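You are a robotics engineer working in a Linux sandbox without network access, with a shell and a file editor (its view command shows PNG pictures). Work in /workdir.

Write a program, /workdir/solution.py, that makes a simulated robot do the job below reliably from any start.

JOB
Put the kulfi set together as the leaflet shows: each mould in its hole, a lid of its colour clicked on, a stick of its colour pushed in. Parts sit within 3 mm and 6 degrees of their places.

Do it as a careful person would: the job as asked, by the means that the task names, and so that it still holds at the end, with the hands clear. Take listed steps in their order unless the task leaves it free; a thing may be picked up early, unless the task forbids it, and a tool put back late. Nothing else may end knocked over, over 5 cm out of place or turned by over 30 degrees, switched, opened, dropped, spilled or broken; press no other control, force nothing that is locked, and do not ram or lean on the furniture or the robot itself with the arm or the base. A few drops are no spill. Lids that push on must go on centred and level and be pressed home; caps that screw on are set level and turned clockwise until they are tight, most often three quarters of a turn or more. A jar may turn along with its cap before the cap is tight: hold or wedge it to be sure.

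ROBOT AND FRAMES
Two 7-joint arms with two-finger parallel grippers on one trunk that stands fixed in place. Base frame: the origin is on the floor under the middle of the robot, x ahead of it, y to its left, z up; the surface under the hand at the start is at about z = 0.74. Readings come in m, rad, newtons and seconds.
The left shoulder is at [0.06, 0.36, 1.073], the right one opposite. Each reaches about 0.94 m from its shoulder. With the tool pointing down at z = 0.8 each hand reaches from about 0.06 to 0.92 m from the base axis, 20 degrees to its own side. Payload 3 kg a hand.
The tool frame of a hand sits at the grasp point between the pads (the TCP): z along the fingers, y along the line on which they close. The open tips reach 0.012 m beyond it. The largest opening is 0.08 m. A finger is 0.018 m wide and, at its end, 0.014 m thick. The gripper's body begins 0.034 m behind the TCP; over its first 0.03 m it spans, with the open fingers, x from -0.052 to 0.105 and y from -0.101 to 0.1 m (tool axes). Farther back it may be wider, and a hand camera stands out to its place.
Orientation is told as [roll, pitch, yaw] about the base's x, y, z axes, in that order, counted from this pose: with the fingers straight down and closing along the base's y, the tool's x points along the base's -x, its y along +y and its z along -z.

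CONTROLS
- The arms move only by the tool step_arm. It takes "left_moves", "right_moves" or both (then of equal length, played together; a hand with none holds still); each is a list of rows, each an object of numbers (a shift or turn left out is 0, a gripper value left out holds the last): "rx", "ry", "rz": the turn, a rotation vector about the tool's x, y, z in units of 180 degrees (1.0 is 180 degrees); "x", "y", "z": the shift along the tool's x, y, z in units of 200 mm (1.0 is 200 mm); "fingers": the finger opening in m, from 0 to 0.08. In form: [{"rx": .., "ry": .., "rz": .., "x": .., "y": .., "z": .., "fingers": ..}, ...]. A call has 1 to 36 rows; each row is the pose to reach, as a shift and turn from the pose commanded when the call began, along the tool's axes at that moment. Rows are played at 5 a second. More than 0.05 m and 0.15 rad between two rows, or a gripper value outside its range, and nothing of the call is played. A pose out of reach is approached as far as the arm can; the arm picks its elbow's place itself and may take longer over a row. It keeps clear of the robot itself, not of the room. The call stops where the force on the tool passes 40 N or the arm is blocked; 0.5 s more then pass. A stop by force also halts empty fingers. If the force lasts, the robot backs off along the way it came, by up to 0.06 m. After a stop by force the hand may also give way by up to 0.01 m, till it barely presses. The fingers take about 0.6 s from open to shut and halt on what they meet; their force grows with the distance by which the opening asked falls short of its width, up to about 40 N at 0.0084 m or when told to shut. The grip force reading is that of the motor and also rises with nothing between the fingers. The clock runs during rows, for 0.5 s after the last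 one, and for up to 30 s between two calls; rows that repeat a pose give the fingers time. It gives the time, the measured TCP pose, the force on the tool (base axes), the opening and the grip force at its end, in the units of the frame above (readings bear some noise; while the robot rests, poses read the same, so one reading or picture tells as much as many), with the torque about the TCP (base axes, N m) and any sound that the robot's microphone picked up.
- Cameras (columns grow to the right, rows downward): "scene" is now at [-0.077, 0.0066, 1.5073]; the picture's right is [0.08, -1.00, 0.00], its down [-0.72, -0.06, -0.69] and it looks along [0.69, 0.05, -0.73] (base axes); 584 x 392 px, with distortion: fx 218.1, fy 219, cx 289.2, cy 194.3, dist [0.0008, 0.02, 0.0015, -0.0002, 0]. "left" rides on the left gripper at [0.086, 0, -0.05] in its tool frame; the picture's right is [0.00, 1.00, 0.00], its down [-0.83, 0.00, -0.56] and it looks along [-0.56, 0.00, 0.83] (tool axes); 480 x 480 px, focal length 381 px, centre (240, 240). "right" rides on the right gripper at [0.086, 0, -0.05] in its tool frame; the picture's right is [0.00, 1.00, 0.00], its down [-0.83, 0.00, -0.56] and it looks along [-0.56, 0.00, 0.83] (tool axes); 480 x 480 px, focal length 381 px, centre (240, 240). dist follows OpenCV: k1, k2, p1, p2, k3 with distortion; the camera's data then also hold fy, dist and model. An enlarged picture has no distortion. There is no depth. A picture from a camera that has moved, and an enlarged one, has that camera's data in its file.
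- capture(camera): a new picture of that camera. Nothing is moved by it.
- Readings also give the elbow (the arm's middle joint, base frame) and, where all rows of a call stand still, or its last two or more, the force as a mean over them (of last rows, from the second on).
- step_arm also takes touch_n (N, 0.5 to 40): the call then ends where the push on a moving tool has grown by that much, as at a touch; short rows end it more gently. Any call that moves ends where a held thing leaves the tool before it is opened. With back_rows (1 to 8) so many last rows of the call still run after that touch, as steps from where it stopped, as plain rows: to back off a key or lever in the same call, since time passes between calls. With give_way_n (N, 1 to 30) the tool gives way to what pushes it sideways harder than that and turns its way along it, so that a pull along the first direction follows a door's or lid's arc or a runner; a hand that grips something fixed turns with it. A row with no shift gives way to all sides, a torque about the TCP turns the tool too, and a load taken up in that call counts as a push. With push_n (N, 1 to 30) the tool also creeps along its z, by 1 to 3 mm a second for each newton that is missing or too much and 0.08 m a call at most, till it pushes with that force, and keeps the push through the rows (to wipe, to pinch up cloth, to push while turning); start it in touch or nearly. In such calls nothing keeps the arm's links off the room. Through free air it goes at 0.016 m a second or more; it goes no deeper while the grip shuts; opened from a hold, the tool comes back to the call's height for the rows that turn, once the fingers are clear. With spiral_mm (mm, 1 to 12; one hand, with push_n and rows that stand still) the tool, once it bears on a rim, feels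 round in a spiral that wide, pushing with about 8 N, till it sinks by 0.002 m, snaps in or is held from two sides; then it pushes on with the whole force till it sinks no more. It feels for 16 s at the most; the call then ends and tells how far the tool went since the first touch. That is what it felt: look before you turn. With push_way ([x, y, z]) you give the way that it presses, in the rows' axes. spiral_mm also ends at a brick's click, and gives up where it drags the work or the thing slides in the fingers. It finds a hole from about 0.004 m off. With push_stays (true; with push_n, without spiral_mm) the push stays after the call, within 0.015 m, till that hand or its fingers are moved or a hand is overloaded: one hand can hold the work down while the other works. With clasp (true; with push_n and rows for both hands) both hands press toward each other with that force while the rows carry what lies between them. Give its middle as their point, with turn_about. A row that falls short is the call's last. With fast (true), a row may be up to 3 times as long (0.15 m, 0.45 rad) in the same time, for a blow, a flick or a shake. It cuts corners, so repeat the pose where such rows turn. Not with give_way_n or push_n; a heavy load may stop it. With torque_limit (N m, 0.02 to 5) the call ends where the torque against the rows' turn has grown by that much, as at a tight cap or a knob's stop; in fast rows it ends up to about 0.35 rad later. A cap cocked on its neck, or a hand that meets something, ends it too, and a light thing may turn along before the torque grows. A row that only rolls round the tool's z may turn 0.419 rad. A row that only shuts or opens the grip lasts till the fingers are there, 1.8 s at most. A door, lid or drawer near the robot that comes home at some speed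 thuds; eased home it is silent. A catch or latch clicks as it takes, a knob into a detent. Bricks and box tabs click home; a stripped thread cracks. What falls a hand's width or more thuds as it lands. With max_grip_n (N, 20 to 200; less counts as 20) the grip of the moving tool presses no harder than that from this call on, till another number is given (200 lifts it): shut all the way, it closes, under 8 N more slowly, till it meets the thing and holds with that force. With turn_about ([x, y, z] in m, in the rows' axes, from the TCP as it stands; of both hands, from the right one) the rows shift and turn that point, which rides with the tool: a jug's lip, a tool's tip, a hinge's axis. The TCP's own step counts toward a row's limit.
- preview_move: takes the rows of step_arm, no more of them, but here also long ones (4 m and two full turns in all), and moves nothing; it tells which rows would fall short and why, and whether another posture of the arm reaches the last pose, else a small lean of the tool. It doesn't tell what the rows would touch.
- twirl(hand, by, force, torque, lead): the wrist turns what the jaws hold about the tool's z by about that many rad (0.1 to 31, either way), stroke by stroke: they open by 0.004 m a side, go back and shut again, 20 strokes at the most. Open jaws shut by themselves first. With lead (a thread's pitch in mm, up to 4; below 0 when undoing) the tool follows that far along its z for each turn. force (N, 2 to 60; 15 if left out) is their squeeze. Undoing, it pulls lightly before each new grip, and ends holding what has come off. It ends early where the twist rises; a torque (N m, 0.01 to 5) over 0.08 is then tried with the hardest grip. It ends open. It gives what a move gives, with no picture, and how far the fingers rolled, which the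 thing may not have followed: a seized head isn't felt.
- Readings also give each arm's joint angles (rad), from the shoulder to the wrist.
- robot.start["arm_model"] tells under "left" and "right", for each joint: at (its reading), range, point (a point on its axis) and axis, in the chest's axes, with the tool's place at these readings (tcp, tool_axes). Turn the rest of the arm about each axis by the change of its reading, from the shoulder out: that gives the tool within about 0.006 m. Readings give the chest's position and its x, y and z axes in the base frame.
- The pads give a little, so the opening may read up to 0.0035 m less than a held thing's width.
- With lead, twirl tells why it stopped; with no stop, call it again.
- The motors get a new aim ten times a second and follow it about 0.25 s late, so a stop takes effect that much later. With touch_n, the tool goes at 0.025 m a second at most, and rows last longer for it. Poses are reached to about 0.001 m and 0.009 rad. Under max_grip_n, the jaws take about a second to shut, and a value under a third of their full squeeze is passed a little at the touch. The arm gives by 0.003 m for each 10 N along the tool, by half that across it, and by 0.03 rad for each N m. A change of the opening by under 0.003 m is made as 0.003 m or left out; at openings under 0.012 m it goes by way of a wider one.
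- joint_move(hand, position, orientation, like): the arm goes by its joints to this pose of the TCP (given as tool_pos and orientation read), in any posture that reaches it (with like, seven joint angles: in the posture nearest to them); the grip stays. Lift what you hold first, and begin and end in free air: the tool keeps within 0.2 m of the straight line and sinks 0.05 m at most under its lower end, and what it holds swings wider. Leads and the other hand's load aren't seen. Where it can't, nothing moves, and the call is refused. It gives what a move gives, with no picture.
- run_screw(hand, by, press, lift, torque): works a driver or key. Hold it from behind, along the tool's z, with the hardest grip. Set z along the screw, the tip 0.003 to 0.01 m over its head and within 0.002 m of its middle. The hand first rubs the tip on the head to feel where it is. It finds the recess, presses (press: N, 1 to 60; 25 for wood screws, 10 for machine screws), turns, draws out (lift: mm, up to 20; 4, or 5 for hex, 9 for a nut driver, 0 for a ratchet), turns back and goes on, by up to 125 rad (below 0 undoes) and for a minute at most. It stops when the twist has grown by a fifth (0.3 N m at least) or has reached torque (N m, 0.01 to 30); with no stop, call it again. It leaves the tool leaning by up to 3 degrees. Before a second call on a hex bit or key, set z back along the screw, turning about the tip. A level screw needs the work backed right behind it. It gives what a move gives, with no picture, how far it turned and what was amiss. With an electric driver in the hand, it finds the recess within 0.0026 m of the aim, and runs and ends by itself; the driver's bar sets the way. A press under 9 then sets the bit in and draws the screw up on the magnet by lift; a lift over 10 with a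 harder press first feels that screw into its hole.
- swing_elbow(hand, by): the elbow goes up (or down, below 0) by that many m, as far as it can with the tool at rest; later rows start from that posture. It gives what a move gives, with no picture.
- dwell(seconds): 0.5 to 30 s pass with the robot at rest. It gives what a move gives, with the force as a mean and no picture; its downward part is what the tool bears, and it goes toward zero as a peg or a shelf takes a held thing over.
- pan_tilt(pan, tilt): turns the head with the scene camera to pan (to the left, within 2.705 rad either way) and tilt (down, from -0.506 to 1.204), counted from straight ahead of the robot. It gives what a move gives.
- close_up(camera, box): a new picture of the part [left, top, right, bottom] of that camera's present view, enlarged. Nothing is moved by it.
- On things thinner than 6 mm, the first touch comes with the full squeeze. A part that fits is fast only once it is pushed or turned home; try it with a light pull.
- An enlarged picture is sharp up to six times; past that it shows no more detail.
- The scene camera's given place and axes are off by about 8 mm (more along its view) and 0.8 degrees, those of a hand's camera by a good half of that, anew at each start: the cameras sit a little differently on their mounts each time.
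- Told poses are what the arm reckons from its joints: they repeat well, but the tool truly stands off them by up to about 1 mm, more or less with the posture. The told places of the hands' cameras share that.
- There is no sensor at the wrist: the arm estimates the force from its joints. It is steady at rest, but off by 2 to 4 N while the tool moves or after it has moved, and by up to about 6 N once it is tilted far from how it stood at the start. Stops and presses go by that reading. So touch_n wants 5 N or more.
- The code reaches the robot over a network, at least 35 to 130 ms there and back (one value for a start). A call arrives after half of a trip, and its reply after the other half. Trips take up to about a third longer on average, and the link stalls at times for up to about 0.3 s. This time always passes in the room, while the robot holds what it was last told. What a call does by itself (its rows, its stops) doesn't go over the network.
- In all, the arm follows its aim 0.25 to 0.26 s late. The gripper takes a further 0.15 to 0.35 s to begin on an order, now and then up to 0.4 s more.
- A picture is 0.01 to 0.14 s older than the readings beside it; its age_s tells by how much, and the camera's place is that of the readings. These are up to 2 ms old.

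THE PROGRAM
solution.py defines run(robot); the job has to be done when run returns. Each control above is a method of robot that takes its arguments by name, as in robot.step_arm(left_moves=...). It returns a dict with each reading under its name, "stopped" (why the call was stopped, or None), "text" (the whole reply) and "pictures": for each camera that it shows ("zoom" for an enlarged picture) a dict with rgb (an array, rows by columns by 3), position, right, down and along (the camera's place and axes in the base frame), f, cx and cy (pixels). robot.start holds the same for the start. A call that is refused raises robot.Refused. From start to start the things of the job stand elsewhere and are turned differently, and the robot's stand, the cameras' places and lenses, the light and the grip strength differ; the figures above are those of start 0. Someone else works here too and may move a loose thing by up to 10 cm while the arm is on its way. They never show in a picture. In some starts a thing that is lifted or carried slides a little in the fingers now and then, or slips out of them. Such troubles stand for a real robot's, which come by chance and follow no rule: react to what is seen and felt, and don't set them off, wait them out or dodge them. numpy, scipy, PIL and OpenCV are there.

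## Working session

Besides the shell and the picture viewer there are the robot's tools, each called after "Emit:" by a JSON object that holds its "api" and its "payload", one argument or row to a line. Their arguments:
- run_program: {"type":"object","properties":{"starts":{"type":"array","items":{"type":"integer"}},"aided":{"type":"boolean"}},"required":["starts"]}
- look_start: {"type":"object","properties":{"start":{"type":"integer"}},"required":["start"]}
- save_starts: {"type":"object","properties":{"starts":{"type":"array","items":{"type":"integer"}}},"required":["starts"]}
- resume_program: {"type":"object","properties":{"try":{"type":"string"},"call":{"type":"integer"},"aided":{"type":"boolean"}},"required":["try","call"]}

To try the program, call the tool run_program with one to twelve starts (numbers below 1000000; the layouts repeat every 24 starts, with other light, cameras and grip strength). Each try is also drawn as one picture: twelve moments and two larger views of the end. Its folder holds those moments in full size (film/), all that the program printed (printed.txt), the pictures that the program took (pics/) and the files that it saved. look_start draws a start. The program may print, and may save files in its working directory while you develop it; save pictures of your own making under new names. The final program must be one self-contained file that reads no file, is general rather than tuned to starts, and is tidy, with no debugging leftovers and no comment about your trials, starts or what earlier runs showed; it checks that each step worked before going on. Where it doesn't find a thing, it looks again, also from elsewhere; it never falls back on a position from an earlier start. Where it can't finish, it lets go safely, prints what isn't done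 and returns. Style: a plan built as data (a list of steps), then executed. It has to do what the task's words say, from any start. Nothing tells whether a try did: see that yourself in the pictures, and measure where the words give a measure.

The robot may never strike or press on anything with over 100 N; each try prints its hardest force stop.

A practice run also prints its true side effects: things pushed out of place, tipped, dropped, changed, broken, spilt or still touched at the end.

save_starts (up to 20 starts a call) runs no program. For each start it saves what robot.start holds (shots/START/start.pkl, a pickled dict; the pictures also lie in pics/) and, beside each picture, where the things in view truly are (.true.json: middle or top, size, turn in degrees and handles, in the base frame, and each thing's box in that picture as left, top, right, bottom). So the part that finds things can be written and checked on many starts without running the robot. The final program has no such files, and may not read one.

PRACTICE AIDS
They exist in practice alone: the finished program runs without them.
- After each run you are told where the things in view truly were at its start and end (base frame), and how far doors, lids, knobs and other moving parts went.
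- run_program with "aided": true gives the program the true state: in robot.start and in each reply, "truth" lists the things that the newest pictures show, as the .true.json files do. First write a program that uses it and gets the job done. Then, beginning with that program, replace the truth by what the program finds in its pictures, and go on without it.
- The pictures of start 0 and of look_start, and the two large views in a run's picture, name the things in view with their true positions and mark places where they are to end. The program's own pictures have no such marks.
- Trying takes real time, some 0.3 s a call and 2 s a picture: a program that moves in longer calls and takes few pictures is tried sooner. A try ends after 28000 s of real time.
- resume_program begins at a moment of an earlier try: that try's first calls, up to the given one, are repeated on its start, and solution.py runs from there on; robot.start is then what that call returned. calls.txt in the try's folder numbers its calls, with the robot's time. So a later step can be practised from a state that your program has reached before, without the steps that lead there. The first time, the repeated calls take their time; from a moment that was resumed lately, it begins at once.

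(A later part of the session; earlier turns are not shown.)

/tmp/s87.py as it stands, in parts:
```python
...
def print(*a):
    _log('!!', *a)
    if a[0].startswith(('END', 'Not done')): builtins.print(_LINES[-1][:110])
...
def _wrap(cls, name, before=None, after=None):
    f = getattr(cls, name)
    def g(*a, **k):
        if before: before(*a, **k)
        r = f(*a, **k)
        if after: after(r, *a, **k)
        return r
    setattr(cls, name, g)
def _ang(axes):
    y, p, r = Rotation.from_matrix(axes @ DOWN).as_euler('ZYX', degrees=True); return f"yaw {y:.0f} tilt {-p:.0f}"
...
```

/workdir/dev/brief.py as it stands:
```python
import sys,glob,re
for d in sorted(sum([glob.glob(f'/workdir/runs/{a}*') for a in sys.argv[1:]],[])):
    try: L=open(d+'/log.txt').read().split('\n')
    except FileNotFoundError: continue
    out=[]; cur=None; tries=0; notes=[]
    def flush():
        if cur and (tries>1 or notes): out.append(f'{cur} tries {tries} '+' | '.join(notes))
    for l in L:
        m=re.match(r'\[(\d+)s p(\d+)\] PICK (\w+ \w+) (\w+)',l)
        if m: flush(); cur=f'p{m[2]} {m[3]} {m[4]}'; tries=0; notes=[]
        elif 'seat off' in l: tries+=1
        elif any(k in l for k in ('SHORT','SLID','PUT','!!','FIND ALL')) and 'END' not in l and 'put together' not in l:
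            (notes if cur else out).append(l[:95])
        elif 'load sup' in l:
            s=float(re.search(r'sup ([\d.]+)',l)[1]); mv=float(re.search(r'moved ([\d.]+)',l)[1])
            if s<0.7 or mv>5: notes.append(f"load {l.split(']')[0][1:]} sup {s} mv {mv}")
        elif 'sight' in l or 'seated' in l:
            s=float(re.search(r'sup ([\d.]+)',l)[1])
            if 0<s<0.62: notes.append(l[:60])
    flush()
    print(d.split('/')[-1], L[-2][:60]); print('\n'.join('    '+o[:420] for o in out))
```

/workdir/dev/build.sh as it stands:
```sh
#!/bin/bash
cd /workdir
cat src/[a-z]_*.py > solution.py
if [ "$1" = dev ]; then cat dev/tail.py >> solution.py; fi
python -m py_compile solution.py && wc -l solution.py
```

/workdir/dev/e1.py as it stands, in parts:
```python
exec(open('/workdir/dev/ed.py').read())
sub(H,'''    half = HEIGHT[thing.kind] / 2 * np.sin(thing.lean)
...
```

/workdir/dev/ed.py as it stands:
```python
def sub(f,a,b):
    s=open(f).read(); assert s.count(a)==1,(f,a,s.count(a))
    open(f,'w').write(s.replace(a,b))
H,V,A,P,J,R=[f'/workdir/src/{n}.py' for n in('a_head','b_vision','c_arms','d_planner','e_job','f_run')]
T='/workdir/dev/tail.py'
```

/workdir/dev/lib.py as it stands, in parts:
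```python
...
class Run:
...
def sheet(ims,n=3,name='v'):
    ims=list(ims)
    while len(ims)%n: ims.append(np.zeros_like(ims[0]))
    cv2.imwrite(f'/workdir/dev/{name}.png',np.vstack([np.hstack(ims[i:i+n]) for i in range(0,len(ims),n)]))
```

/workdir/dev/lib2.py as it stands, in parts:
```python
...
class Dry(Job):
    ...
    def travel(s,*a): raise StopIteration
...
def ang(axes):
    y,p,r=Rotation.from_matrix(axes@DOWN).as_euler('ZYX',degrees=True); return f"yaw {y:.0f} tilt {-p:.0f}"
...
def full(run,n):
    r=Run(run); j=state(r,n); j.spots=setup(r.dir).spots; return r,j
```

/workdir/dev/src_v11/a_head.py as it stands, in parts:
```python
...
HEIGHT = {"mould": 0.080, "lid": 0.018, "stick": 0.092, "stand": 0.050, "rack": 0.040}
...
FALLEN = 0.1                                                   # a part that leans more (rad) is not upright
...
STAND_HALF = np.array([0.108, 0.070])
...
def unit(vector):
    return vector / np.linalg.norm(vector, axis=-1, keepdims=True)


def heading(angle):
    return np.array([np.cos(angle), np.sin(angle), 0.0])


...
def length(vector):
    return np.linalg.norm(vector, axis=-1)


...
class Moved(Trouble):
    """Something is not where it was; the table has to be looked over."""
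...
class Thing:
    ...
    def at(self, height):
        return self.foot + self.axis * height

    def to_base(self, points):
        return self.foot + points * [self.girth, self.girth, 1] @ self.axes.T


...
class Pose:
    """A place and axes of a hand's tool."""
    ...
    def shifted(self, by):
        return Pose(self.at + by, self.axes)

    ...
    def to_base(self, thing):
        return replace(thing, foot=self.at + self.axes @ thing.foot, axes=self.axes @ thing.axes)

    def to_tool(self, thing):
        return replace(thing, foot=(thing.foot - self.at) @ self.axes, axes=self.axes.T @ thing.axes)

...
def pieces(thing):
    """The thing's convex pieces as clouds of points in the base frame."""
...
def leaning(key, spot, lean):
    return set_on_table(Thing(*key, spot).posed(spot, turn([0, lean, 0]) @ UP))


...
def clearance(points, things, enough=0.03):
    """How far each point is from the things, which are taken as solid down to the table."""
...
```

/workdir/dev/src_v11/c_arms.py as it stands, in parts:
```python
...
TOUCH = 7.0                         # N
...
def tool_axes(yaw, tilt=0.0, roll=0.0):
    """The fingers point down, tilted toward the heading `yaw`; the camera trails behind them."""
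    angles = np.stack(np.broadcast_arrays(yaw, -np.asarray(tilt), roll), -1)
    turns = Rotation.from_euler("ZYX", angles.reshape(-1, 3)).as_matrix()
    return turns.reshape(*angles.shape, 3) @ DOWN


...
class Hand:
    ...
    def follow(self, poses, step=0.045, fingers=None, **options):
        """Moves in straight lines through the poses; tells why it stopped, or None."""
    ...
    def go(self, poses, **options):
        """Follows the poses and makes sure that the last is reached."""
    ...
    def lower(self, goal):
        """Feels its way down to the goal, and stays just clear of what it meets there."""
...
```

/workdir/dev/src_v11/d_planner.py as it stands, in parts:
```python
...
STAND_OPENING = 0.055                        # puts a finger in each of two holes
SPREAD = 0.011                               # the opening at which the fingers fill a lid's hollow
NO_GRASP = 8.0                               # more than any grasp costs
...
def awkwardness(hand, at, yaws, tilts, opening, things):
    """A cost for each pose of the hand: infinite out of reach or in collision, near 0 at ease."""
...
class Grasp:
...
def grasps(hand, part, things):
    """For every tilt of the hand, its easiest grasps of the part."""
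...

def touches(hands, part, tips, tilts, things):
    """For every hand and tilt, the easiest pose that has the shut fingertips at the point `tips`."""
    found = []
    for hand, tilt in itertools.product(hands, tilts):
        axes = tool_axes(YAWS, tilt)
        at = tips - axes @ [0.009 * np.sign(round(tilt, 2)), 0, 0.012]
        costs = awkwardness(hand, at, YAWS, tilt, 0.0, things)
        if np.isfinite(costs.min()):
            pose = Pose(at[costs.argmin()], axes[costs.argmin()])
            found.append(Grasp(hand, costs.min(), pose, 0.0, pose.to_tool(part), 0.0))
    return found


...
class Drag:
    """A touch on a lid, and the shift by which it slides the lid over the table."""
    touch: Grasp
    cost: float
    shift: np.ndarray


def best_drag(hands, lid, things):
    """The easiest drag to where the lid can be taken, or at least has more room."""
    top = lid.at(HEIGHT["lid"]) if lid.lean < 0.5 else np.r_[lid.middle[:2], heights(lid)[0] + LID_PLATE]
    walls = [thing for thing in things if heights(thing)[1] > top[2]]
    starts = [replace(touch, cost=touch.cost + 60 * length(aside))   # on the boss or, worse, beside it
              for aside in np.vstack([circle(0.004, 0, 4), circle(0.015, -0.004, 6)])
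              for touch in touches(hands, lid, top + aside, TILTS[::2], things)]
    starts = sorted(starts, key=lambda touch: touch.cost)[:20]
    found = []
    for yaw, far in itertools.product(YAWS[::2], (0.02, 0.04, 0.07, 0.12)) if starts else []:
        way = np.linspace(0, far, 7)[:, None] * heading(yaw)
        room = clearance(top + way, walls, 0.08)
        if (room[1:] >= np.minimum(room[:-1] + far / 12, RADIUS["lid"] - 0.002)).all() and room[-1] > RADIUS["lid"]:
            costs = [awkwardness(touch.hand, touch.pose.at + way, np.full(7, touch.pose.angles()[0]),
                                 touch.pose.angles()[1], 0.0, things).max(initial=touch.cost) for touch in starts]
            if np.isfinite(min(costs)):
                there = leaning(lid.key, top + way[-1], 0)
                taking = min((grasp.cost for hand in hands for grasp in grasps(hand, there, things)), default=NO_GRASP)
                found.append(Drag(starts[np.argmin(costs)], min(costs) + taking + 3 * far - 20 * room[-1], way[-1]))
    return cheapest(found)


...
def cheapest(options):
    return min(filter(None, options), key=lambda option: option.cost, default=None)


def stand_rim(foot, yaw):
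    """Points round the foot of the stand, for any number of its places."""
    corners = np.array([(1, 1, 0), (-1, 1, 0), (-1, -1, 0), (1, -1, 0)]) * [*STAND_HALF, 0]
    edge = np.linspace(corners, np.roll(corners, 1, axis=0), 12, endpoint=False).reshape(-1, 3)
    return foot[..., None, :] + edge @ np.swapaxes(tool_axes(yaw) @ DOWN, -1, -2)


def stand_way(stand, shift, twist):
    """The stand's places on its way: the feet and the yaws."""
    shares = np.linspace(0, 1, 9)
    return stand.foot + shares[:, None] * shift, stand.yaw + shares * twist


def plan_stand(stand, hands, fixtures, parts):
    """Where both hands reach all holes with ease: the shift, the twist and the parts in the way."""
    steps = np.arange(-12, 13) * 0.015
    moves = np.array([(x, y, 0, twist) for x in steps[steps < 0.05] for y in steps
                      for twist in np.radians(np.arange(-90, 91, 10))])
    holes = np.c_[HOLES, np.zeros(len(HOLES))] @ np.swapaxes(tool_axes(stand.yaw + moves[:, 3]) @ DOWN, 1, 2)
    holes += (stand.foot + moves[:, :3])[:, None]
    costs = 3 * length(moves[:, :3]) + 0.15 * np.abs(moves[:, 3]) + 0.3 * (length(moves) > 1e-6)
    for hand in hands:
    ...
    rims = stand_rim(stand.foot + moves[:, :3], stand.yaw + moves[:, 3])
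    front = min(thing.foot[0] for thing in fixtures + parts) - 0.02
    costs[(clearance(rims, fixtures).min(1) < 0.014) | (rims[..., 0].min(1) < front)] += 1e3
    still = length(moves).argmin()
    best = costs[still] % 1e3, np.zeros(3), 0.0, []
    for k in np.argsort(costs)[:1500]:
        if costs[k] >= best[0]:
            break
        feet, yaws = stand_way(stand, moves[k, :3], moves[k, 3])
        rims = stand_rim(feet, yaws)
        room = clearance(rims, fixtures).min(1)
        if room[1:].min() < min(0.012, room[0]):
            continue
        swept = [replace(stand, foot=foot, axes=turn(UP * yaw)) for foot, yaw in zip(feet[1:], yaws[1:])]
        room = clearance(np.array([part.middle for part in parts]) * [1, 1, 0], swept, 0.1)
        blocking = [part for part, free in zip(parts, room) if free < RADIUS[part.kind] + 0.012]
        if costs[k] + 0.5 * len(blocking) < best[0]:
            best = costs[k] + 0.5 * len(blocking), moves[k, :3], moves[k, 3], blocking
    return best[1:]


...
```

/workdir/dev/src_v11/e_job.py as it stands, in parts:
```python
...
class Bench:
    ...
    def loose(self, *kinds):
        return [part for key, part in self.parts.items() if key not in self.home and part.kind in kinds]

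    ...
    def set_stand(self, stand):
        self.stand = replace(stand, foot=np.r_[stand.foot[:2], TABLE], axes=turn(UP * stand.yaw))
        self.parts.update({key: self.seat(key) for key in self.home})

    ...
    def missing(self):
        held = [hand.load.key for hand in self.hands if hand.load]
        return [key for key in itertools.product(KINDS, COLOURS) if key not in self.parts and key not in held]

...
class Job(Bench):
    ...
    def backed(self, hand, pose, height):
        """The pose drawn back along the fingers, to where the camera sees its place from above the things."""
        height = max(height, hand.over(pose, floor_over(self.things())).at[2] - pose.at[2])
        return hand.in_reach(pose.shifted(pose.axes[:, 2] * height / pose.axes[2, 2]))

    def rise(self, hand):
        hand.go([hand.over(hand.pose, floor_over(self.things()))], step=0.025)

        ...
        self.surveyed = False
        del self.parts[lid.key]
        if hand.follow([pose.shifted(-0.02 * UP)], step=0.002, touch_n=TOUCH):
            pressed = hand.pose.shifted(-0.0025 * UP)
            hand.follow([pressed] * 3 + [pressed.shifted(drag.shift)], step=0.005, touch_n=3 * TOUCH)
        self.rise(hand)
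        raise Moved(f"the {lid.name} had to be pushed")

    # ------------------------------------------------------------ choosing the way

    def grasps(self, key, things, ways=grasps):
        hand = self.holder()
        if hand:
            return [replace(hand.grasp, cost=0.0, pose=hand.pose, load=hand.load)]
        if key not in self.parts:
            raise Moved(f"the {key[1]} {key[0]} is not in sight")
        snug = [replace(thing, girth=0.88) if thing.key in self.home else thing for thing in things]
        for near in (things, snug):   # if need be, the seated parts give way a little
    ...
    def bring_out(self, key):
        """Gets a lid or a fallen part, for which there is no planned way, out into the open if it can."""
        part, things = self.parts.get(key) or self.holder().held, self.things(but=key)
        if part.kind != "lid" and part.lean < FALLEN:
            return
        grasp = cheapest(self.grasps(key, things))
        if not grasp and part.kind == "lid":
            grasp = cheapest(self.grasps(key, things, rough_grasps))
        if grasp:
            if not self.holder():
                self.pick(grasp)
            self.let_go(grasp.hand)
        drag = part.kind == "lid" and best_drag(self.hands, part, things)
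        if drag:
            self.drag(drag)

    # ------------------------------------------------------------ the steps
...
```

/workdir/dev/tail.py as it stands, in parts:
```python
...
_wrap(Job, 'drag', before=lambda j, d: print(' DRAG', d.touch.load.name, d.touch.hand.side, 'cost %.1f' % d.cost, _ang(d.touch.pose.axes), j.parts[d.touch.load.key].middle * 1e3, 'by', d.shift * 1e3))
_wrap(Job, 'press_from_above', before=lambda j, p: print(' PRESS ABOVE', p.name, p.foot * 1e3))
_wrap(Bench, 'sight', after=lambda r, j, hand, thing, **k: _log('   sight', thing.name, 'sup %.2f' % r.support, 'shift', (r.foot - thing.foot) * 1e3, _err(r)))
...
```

```bash
cd /workdir; python - <<'E'
exec(open('dev/ed.py').read())
sub(P,'''    """A touch on a lid, and the shift by which it slides the lid over the table."""
''','''    """A touch on a lid or on the stand, and the shift by which it slides that over the table."""
''')
sub(P,'''SPREAD = 0.011 ''','''RUN_UP = 0.012                               # from the fingertips to the stand before they push it
SPREAD = 0.011 ''')
sub(P,'''                there = leaning(lid.key, top + way[-1], 0)
                taking = min((grasp.cost for hand in hands for grasp in grasps(hand, there, things)), default=NO_GRASP)
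''','''                taking = taking_cost(hands, leaning(lid.key, top + way[-1], 0), things)
''')
sub(P,'''def touches(hands, part, tips, tilts, things):''','''def taking_cost(hands, part, things):
    return min((grasp.cost for hand in hands for grasp in grasps(hand, part, things)), default=NO_GRASP)


def touches(hands, part, tips, tilts, things):''')
sub(P,'''def plan_stand(stand, hands, fixtures, parts):''','''def way_is_free(stand, shift, twist, things):
    room = clearance(stand_rim(*stand_way(stand, shift, twist)), things).min(1)
    return room[1:].min() >= min(0.012, room[0] - 0.001)


def plan_stand(stand, hands, fixtures, parts):''')
sub(P,'''        feet, yaws = stand_way(stand, moves[k, :3], moves[k, 3])
        rims = stand_rim(feet, yaws)
        room = clearance(rims, fixtures).min(1)
        if room[1:].min() < min(0.012, room[0]):
            continue
''','''        if not way_is_free(stand, moves[k, :3], moves[k, 3], fixtures):
            continue
        feet, yaws = stand_way(stand, moves[k, :3], moves[k, 3])
''')
s=open(P).read().rstrip('\n')
s+='''


def best_shove(hands, stand, seated, part, others, spots):
    """The easiest push of the filled stand, by both fingertips on one of its edges, that frees a part beside it."""
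    found = []
    for side, far in itertools.product(range(4), (0.06, 0.10, 0.15, 0.20, 0.25)):
        yaw = stand.yaw + side * np.pi / 2
        shift = far * heading(yaw)
        if length(spots - stand.foot - shift).min() > 0.02 or not way_is_free(stand, shift, 0.0, others):
            continue
        there = [replace(thing, foot=thing.foot + shift) for thing in [stand] + seated]
        span = min(length((there[0].foot - hand.shoulder)[:2]) for hand in hands)
        taking = taking_cost(hands, part, others + there)
        tips = stand.at(HEIGHT["stand"] - 0.007) - (STAND_HALF[side % 2] + RUN_UP) * heading(yaw)
        way = np.linspace(0, far + RUN_UP, 7)[:, None] * heading(yaw)
        for hand, sense, tilt in itertools.product(hands, (1, -1), np.radians([0, 10, 20, 30, 40])):
            yaws, tilt = np.full(7, yaw + (sense < 0) * np.pi), sense * tilt
            axes = tool_axes(yaws[0], tilt)
            pose = Pose(tips - axes @ [-sense * 0.0095, 0, 0.012], axes)
            cost = max(awkwardness(hand, pose.at, yaws[:1], tilt, 0.08, [stand] + seated).max(),
                       awkwardness(hand, pose.at + way, yaws, tilt, 0.08, others + [part]).max())
            if np.isfinite(cost) and taking < NO_GRASP and span < 0.78:
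                touch = Grasp(hand, cost, pose, 0.08, pose.to_tool(stand), 0.0)
                found.append(Drag(touch, cost + taking + 3 * far + 20 * max(0, span - 0.72), way[-1]))
    return cheapest(found)


'''
open(P,'w').write(s)
sub(J,'''    # ------------------------------------------------------------ choosing the way
''','''    def shove(self, drag):
        """Pushes the stand along with the open fingers; it has to be found anew."""
        hand, pose = drag.touch.hand, drag.touch.pose
        self.travel(hand, self.backed(hand, pose, 0.06), 0.08)
        hand.lower(pose)
        self.surveyed = False
        hand.follow([pose.shifted(drag.shift)], step=0.005, touch_n=2 * TOUCH)
        back = hand.pose.shifted(-RUN_UP * unit(drag.shift))
        self.set_stand(back.to_base(drag.touch.load))
        hand.go([back], step=0.005)
        self.rise(hand)
        raise Moved("the stand had to be pushed aside")

    # ------------------------------------------------------------ choosing the way
''')
sub(J,'''        drag = part.kind == "lid" and best_drag(self.hands, part, things)
        if drag:
            self.drag(drag)
''','''        seated = [self.parts[other] for other in self.home]
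        if seated and clearance(part.middle * [1, 1, 0], [self.stand]) > 0:
            others = [thing for thing in things if thing is not self.stand and thing.key not in self.home]
            shove = best_shove(self.hands, self.stand, seated, part, others, self.spots)
            if shove:
                self.shove(shove)
        drag = part.kind == "lid" and best_drag(self.hands, part, things)
        if drag:
            self.drag(drag)
''')
sub(T,"_wrap(Job, 'press_from_above'","_wrap(Job, 'shove', before=lambda j, d: print(' SHOVE', d.touch.hand.side, 'cost %.1f' % d.cost, _ang(d.touch.pose.axes), 'by', d.shift * 1e3))\n_wrap(Job, 'press_from_above'")
E
cat > dev/t66.py <<'E'
# shove planner on recorded jams
exec(open('/workdir/dev/lib2.py').read())
for run in sys.argv[1:]:
    r=Run(run); r,j=full(run,len(r.V))
    for part in j.loose('stick','lid'):
        things=j.things(but=part.key)
        if j.grasps(part.key,things): 
            if part.lean>FALLEN: print(run,part.name,'graspable')
            continue
        seated=[j.parts[o] for o in j.home]; others=[t for t in things if t is not j.stand and t.key not in j.home]
        out=clearance(part.middle*[1,1,0],[j.stand])
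        t0=time.time(); d=out>0 and best_shove(j.hands,j.stand,seated,part,others,j.spots)
        print(run,part.name,part.middle,'out %.0f'%(out*1e3),d and f'{d.touch.hand.side} cost {d.cost:.1f} (push {d.touch.cost:.1f}) {ang(d.touch.pose.axes)} by {d.shift}','%.0fs'%(time.time()-t0),flush=True)
    print('   missing',j.missing())
E
timeout 560 python dev/t66.py 050_start168 050_start171 050_start173 050_start175 050_start178 050_start182 030_start48 030_start57 030_start62 035_start80 031_start65 033_start79; cat dev/resume.py; cat dev/x_one.py
```

```text
050_start168 green stick [0.72 0.1  0.8 ] out 0 False 0s
050_start168 red stick [0.59 0.2  0.75] out 30 None 9s
   missing []
050_start171 purple stick [ 0.55 -0.04  0.75] out 30 None 2s
   missing [('stick', 'red'), ('stick', 'blue')]
050_start173 yellow stick [0.55 0.05 0.75] out 6 None 0s
050_start173 green stick [ 0.54 -0.02  0.75] out 17 None 6s
050_start173 blue stick [0.71 0.04 0.8 ] out 0 False 0s
   missing [('stick', 'red')]
050_start175 green stick [ 0.56 -0.08  0.75] out 4 right cost 1.5 (push 0.1) yaw 74 tilt 10 by [0.02 0.07 0.  ] 7s
050_start175 pink stick [0.58 0.03 0.75] out 13 None 8s
050_start175 yellow stick [0.68 0.09 0.77] out 0 False 0s
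   missing []
050_start178 yellow stick [0.56 0.06 0.75] out 7 None 0s
   missing []
050_start182 red stick [0.66 0.03 0.8 ] out 0 False 0s
050_start182 blue stick [0.58 0.11 0.75] out 8 None 0s
   missing []
030_start48 purple stick [0.54 0.13 0.73] out 24 None 4s
   missing []
030_start57 pink stick [0.55 0.   0.78] out 30 None 7s
   missing [('stick', 'purple')]
030_start62 blue stick graspable
   missing [('stick', 'pink')]
035_start80 yellow lid [0.8  0.02 0.76] out 30 right cost 1.1 (push 0.1) yaw 95 tilt 10 by [-0.01  0.16  0.  ] 4s
035_start80 blue lid [0.56 0.03 0.75] out 30 right cost 0.8 (push 0.1) yaw 95 tilt 10 by [-0.01  0.16  0.  ] 3s
   missing []
031_start65 green lid [ 0.62 -0.02  0.76] out 9 right cost 0.7 (push 0.1) yaw 82 tilt 10 by [0.03 0.21 0.  ] 4s
   missing []
   missing [('lid', 'red')]
# dev build that takes over the knowledge of RUN at picture N:  resume.py RUN N [extra.py]
exec(open('/workdir/dev/lib.py').read())
import base64,subprocess
r=Run(sys.argv[1]); n=int(sys.argv[2]); M=r.mounts()
n0=next(e['n'] for e in r.V if np.any(e['mount']))
far=[r.view(e['n'],M[e['side']]) for e in r.V[:n0]]; T=list(r.things(n).values())
T0=[Thing(**t) for t in pickle.load(open(r.dir+'/things.pkl','rb'))]
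state=dict(things=[vars(t) for t in T],mounts=M,spots=find_spots([v for v in far if v.at[2]>1.19],T0))
subprocess.run(['/workdir/dev/build.sh','dev'])
open('/workdir/solution.py','a').write('''
import base64
_STATE = pickle.loads(base64.b64decode(%r))
def _restore(j):
    T = [Thing(**t) for t in _STATE['things']]
    j.stand, j.rack, j.leaflet = T[:3]; j.parts = {t.key: t for t in T[3:]}; j.spots = _STATE['spots']
    j.colours = ['red', 'yellow', 'green', 'blue', 'pink', 'purple']
    j.home = {k for k, t in j.parts.items() if length(t.foot - j.seat(k).foot) < 0.003}
    for h in j.hands: h.mount[:] = _STATE['mounts'][h.side]
    _extra(j)
    j.find_all(j.survey())
def _extra(j): pass
Job.learn_table = _restore
if any(t['kind'] == 'mould' and t['sunk'] for t in _STATE['things']):
    Job.draw_stand_near = Job.clear_stand = lambda j: None
''' % base64.b64encode(pickle.dumps(state)) + (open(sys.argv[3]).read() if sys.argv[3:] else ''))
print('call', [l.split()[0] for l in open(r.dir+'/calls.txt') if 'capture' in l][n-1])

_mp3 = make_plan
def make_plan(colours):
    return [s for s in _mp3(colours) if s.part == ONLY]
```

```bash
cd /workdir; cat > dev/t67.py <<'E'
exec(open('/workdir/dev/lib2.py').read())
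ims=[]
def draw(j):
    im=np.full((400,520,3),255,np.uint8)
    P=lambda p:(int((0.30-p[1])*1000),int((0.83-p[0])*1000))
    C=dict(red=(0,0,220),yellow=(0,200,230),green=(0,160,0),blue=(220,60,0),pink=(180,130,255),purple=(160,0,130),white=(120,120,120),wood=(40,90,150))
    for t in j.things():
        for c in pieces(t):
            h=cv2.convexHull(np.int32([P(p) for p in c])); cv2.polylines(im,[h],True,C[t.colour],1)
    return im
for run in sys.argv[1:]:
    r=Run(run); r,j=full(run,len(r.V)); ims.append(draw(j))
    for part in j.loose('stick'):
        things=j.things(but=part.key)
        if j.grasps(part.key,things) or clearance(part.middle*[1,1,0],[j.stand])==0: continue
        seated=[j.parts[o] for o in j.home]; others=[t for t in things if t is not j.stand and t.key not in j.home]
        print(run,part.name,'lean %.0f'%np.degrees(part.lean),'without stand: %.1f'%taking_cost(j.hands,part,others),end=' ')
        for side in range(4):
            yaw=j.stand.yaw+side*np.pi/2
            print('|',''.join('s' if length(j.spots-j.stand.foot-f*heading(yaw)).min()>.02 else 'F' if way_is_free(j.stand,f*heading(yaw),0.,others) else 'x' for f in(.06,.1,.15,.2,.25)),end=' ')
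        print()
sheet(ims,3)
E
timeout 560 python dev/t67.py 050_start168 050_start171 050_start173 050_start175 050_start178 050_start182 030_start48 030_start57
```

```text
050_start168 red stick lean 91 without stand: 0.7 | FFFFF | FFFFF | FFFFs | FFFFF 
050_start171 purple stick lean 92 without stand: 8.0 | FFFxx | FFxxx | xxxxx | xxxxs 
050_start173 yellow stick lean 90 without stand: 8.0 | xxxss | xxxxx | xxxxx | xxxxx 
050_start173 green stick lean 88 without stand: 8.0 | FFFss | FFFFF | FFFFF | FFFFF 
050_start175 green stick lean 90 without stand: 1.3 | FFFFF | FFFFF | FFFFF | FFFss 
050_start175 pink stick lean 90 without stand: 8.0 | FFFFF | FFFFF | FFFFF | FFFss 
050_start178 yellow stick lean 89 without stand: 2.0 | xxxxx | xxxxx | xxxxs | xxxxx 
050_start182 blue stick lean 91 without stand: 1.4 | xxxxx | xxxxx | xxxxx | xxxss 
030_start48 purple stick lean 54 without stand: 8.0 | FFFFF | FFxxx | xxxxx | xxxxs 
030_start57 pink stick lean 85 without stand: 8.0 | FFFFF | FFxxx | FFFFF | xxxss 
```

View /workdir/dev/v.png

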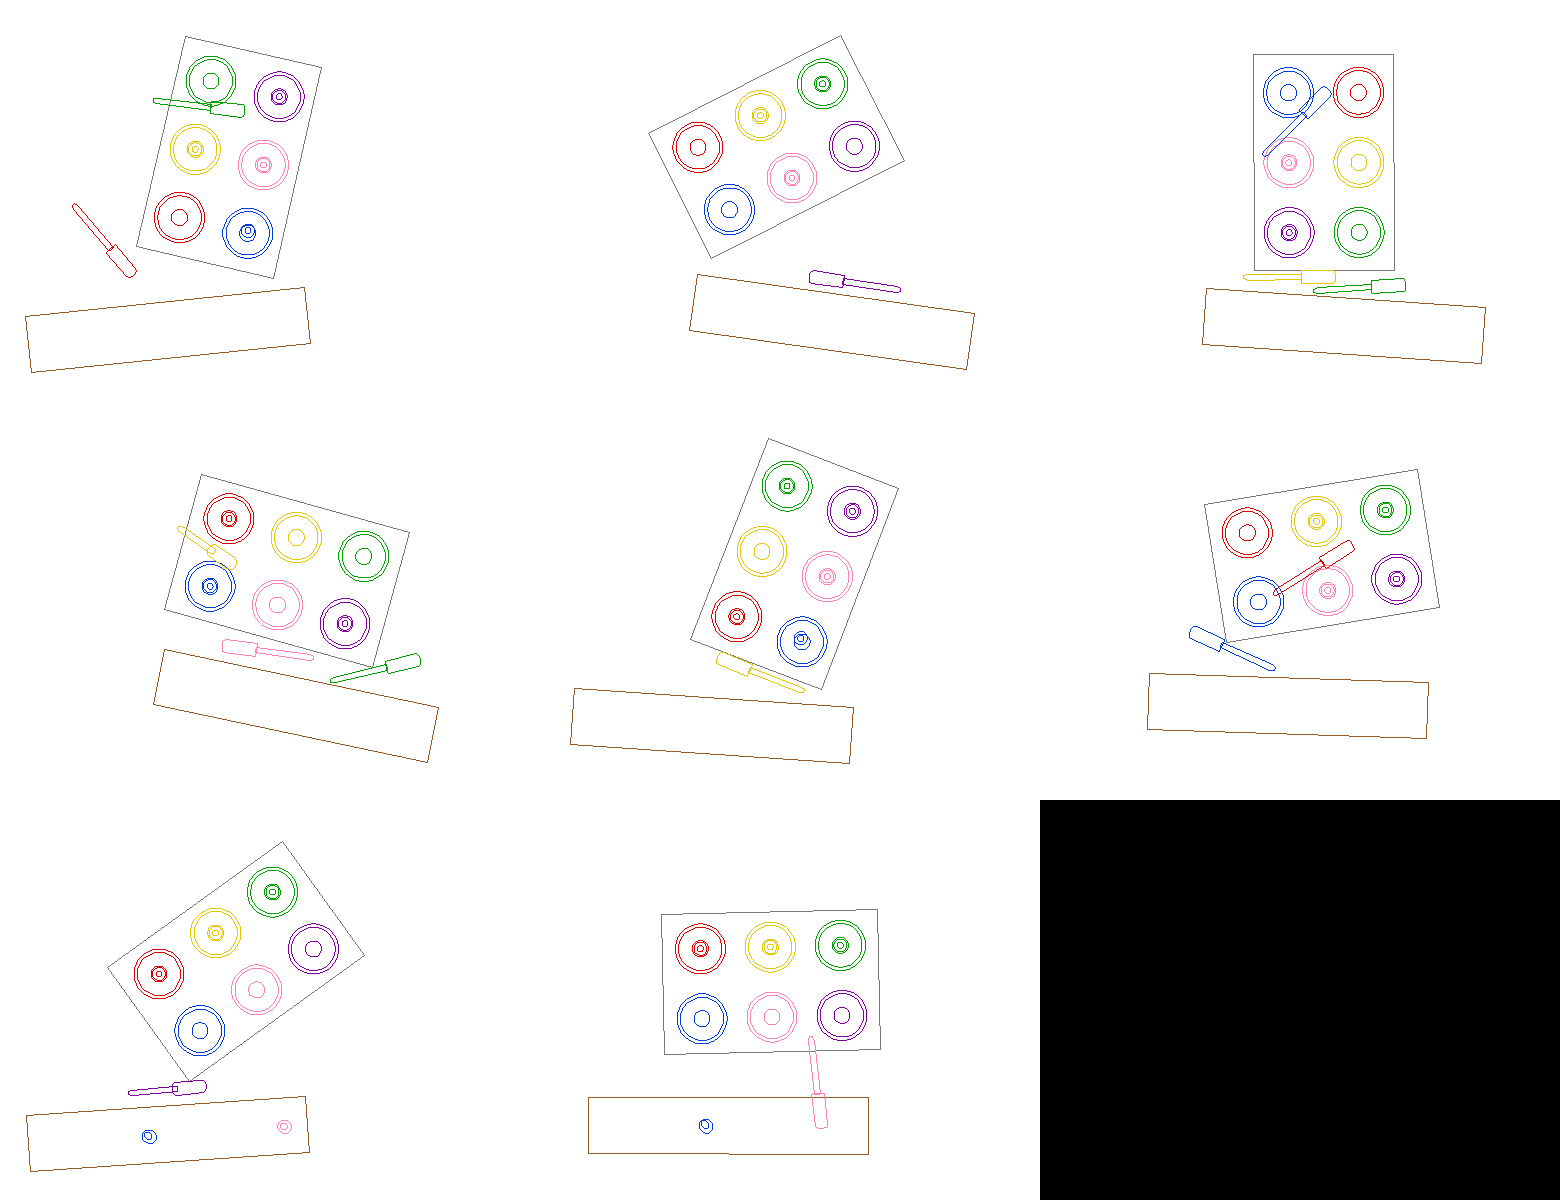

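```bash
cd /workdir; ls; wc -l src/*; diff -r src dev/src_v11 | head -300; cat dev/build.sh; cat dev/resume.py; cat dev/x_one.py
```

```text
__pycache__
dev
pics
runs
shots
solution.py
src
start0
  252 src/a_head.py
  607 src/b_vision.py
  228 src/c_arms.py
  269 src/d_planner.py
  604 src/e_job.py
   66 src/f_run.py
 2026 total
diff -r src/d_planner.py dev/src_v11/d_planner.py
5d4
< RUN_UP = 0.012                               # from the fingertips to the stand before they push it
93,96d91
< def taking_cost(hands, part, things):
<     return min((grasp.cost for hand in hands for grasp in grasps(hand, part, things)), default=NO_GRASP)
< 
< 
127c122
<     """A touch on a lid or on the stand, and the shift by which it slides that over the table."""
---
>     """A touch on a lid, and the shift by which it slides the lid over the table."""
149c144,145
<                 taking = taking_cost(hands, leaning(lid.key, top + way[-1], 0), things)
---
>                 there = leaning(lid.key, top + way[-1], 0)
>                 taking = min((grasp.cost for hand in hands for grasp in grasps(hand, there, things)), default=NO_GRASP)
190,194d185
< def way_is_free(stand, shift, twist, things):
<     room = clearance(stand_rim(*stand_way(stand, shift, twist)), things).min(1)
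<     return room[1:].min() >= min(0.012, room[0] - 0.001)
< 
< 
213,214d203
<         if not way_is_free(stand, moves[k, :3], moves[k, 3], fixtures):
<             continue
215a205,208
>         rims = stand_rim(feet, yaws)
>         room = clearance(rims, fixtures).min(1)
>         if room[1:].min() < min(0.012, room[0]):
>             continue
243,267d235
< 
< 
< def best_shove(hands, stand, seated, part, others, spots):
<     """The easiest push of the filled stand, by both fingertips on one of its edges, that frees a part beside it."""
<     found = []
<     for side, far in itertools.product(range(4), (0.06, 0.10, 0.15, 0.20, 0.25)):
<         yaw = stand.yaw + side * np.pi / 2
<         shift = far * heading(yaw)
<         if length(spots - stand.foot - shift).min() > 0.02 or not way_is_free(stand, shift, 0.0, others):
<             continue
<         there = [replace(thing, foot=thing.foot + shift) for thing in [stand] + seated]
<         span = min(length((there[0].foot - hand.shoulder)[:2]) for hand in hands)
<         taking = taking_cost(hands, part, others + there)
<         tips = stand.at(HEIGHT["stand"] - 0.007) - (STAND_HALF[side % 2] + RUN_UP) * heading(yaw)
<         way = np.linspace(0, far + RUN_UP, 7)[:, None] * heading(yaw)
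<         for hand, sense, tilt in itertools.product(hands, (1, -1), np.radians([0, 10, 20, 30, 40])):
<             yaws, tilt = np.full(7, yaw + (sense < 0) * np.pi), sense * tilt
<             axes = tool_axes(yaws[0], tilt)
<             pose = Pose(tips - axes @ [-sense * 0.0095, 0, 0.012], axes)
<             cost = max(awkwardness(hand, pose.at, yaws[:1], tilt, 0.08, [stand] + seated).max(),
<                        awkwardness(hand, pose.at + way, yaws, tilt, 0.08, others + [part]).max())
<             if np.isfinite(cost) and taking < NO_GRASP and span < 0.78:
<                 touch = Grasp(hand, cost, pose, 0.08, pose.to_tool(stand), 0.0)
<                 found.append(Drag(touch, cost + taking + 3 * far + 20 * max(0, span - 0.72), way[-1]))
<     return cheapest(found)
diff -r src/e_job.py dev/src_v11/e_job.py
409,421d408
<     def shove(self, drag):
<         """Pushes the stand along with the open fingers; it has to be found anew."""
<         hand, pose = drag.touch.hand, drag.touch.pose
<         self.travel(hand, self.backed(hand, pose, 0.06), 0.08)
<         hand.lower(pose)
<         self.surveyed = False
<         hand.follow([pose.shifted(drag.shift)], step=0.005, touch_n=2 * TOUCH)
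<         back = hand.pose.shifted(-RUN_UP * unit(drag.shift))
<         self.set_stand(back.to_base(drag.touch.load))
<         hand.go([back], step=0.005)
<         self.rise(hand)
<         raise Moved("the stand had to be pushed aside")
< 
517,522d503
<         seated = [self.parts[other] for other in self.home]
<         if seated and clearance(part.middle * [1, 1, 0], [self.stand]) > 0:
<             others = [thing for thing in things if thing is not self.stand and thing.key not in self.home]
<             shove = best_shove(self.hands, self.stand, seated, part, others, self.spots)
<             if shove:
<                 self.shove(shove)
#!/bin/bash
cd /workdir
cat src/[a-z]_*.py > solution.py
if [ "$1" = dev ]; then cat dev/tail.py >> solution.py; fi
python -m py_compile solution.py && wc -l solution.py
# dev build that takes over the knowledge of RUN at picture N:  resume.py RUN N [extra.py]
exec(open('/workdir/dev/lib.py').read())
import base64,subprocess
r=Run(sys.argv[1]); n=int(sys.argv[2]); M=r.mounts()
n0=next(e['n'] for e in r.V if np.any(e['mount']))
far=[r.view(e['n'],M[e['side']]) for e in r.V[:n0]]; T=list(r.things(n).values())
T0=[Thing(**t) for t in pickle.load(open(r.dir+'/things.pkl','rb'))]
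state=dict(things=[vars(t) for t in T],mounts=M,spots=find_spots([v for v in far if v.at[2]>1.19],T0))
subprocess.run(['/workdir/dev/build.sh','dev'])
open('/workdir/solution.py','a').write('''
import base64
_STATE = pickle.loads(base64.b64decode(%r))
def _restore(j):
    T = [Thing(**t) for t in _STATE['things']]
    j.stand, j.rack, j.leaflet = T[:3]; j.parts = {t.key: t for t in T[3:]}; j.spots = _STATE['spots']
    j.colours = ['red', 'yellow', 'green', 'blue', 'pink', 'purple']
    j.home = {k for k, t in j.parts.items() if length(t.foot - j.seat(k).foot) < 0.003}
    for h in j.hands: h.mount[:] = _STATE['mounts'][h.side]
    _extra(j)
    j.find_all(j.survey())
def _extra(j): pass
Job.learn_table = _restore
if any(t['kind'] == 'mould' and t['sunk'] for t in _STATE['things']):
    Job.draw_stand_near = Job.clear_stand = lambda j: None
''' % base64.b64encode(pickle.dumps(state)) + (open(sys.argv[3]).read() if sys.argv[3:] else ''))
print('call', [l.split()[0] for l in open(r.dir+'/calls.txt') if 'capture' in l][n-1])

_mp3 = make_plan
def make_plan(colours):
    return [s for s in _mp3(colours) if s.part == ONLY]
```

```bash
cd /workdir; cat dev/t66.py; ls runs | tail -40; python dev/brief.py 035_start80 | tail -60
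```

```text
# shove planner on recorded jams
exec(open('/workdir/dev/lib2.py').read())
for run in sys.argv[1:]:
    r=Run(run); r,j=full(run,len(r.V))
    for part in j.loose('stick','lid'):
        things=j.things(but=part.key)
        if j.grasps(part.key,things): 
            if part.lean>FALLEN: print(run,part.name,'graspable')
            continue
        seated=[j.parts[o] for o in j.home]; others=[t for t in things if t is not j.stand and t.key not in j.home]
        out=clearance(part.middle*[1,1,0],[j.stand])
        t0=time.time(); d=out>0 and best_shove(j.hands,j.stand,seated,part,others,j.spots)
        print(run,part.name,part.middle,'out %.0f'%(out*1e3),d and f'{d.touch.hand.side} cost {d.cost:.1f} (push {d.touch.cost:.1f}) {ang(d.touch.pose.axes)} by {d.shift}','%.0fs'%(time.time()-t0),flush=True)
    print('   missing',j.missing())
043_start83
044_start87
045_start67
046_start85
047_start100
047_start102
047_start107
047_start108
047_start109
047_start113
047_start117
047_start97
048_start120
048_start122
048_start123
048_start125
048_start127
048_start128
048_start129
048_start130
048_start134
048_start135
049_start136
049_start138
049_start139
049_start140
049_start141
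049_start142
049_start143
049_start145
049_start147
049_start157
049_start158
049_start165
050_start168
050_start171
050_start173
050_start175
050_start178
050_start182
035_start80 [1180s p275] !! END cpu 184 home 10
    [86s p24] FIND ALL
    p69 green lid right tries 0 [337s p73] !! CHAOS drop green lid [ 753.4 -177.2  876.2] | [338s p73] !! fit the green lid: the green lid slipped out of the fingers | [376s p85] FIND ALL | [395s p91]    seated sup 0.07 [-0.  -0.3 -3.6] lean 0.6 | [423s p97] !! SEARCH ('lid', 'green') ('sup 0.98 lean 1', array([ 753.8, -177.4,  749. ]), 'err
    p97 green lid right tries 0 [446s p101] !! CHAOS drop green lid [ 746.9 -129.2  877.6] | [448s p101] !! fit the green lid: the green lid slipped out of the fingers | [485s p113] FIND ALL | [505s p119]    seated sup 0.02 [ 0.3  0.1 -0.7] lean 0.2 | [532s p125] !! SEARCH ('lid', 'green') ('sup 0.98 lean 1', array([ 752.7, -132.3,  749.1]), 'er
    p132 yellow lid right tries 0 [592s p136] !! CHAOS drop yellow lid [749.9  -1.2 893.9] | [593s p136] !! fit the yellow lid: the yellow lid slipped out of the fingers | [630s p148] FIND ALL | [650s p154]    seated sup 0.07 [ 0.2 -0.5  0.2] lean 0.6 | [717s p172] !! SEARCH ('lid', 'yellow') ('sup 0.75 lean 13', array([804.1,  19.6, 757.3]), 'err | [717s p172] !! fit the yellow lid: found no way to bring the yellow lid 
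    p229 blue lid right tries 0 [1002s p233] !! CHAOS drop blue lid [606.3  21.7 894.1] | [1003s p233] !! fit the blue lid: the blue lid slipped out of the fingers | [1047s p245] FIND ALL | [1080s p251]    seated sup 0.01 [-0.3  0.3  1.2] lean 0.1 | [1102s p257] !! SEARCH ('lid', 'blue') ('sup 0.90 lean 173', array([558.3,  26.4, 750. ]), '',  | [1102s p257] !! fit the blue lid: found no way to bring the blue lid to its 
```

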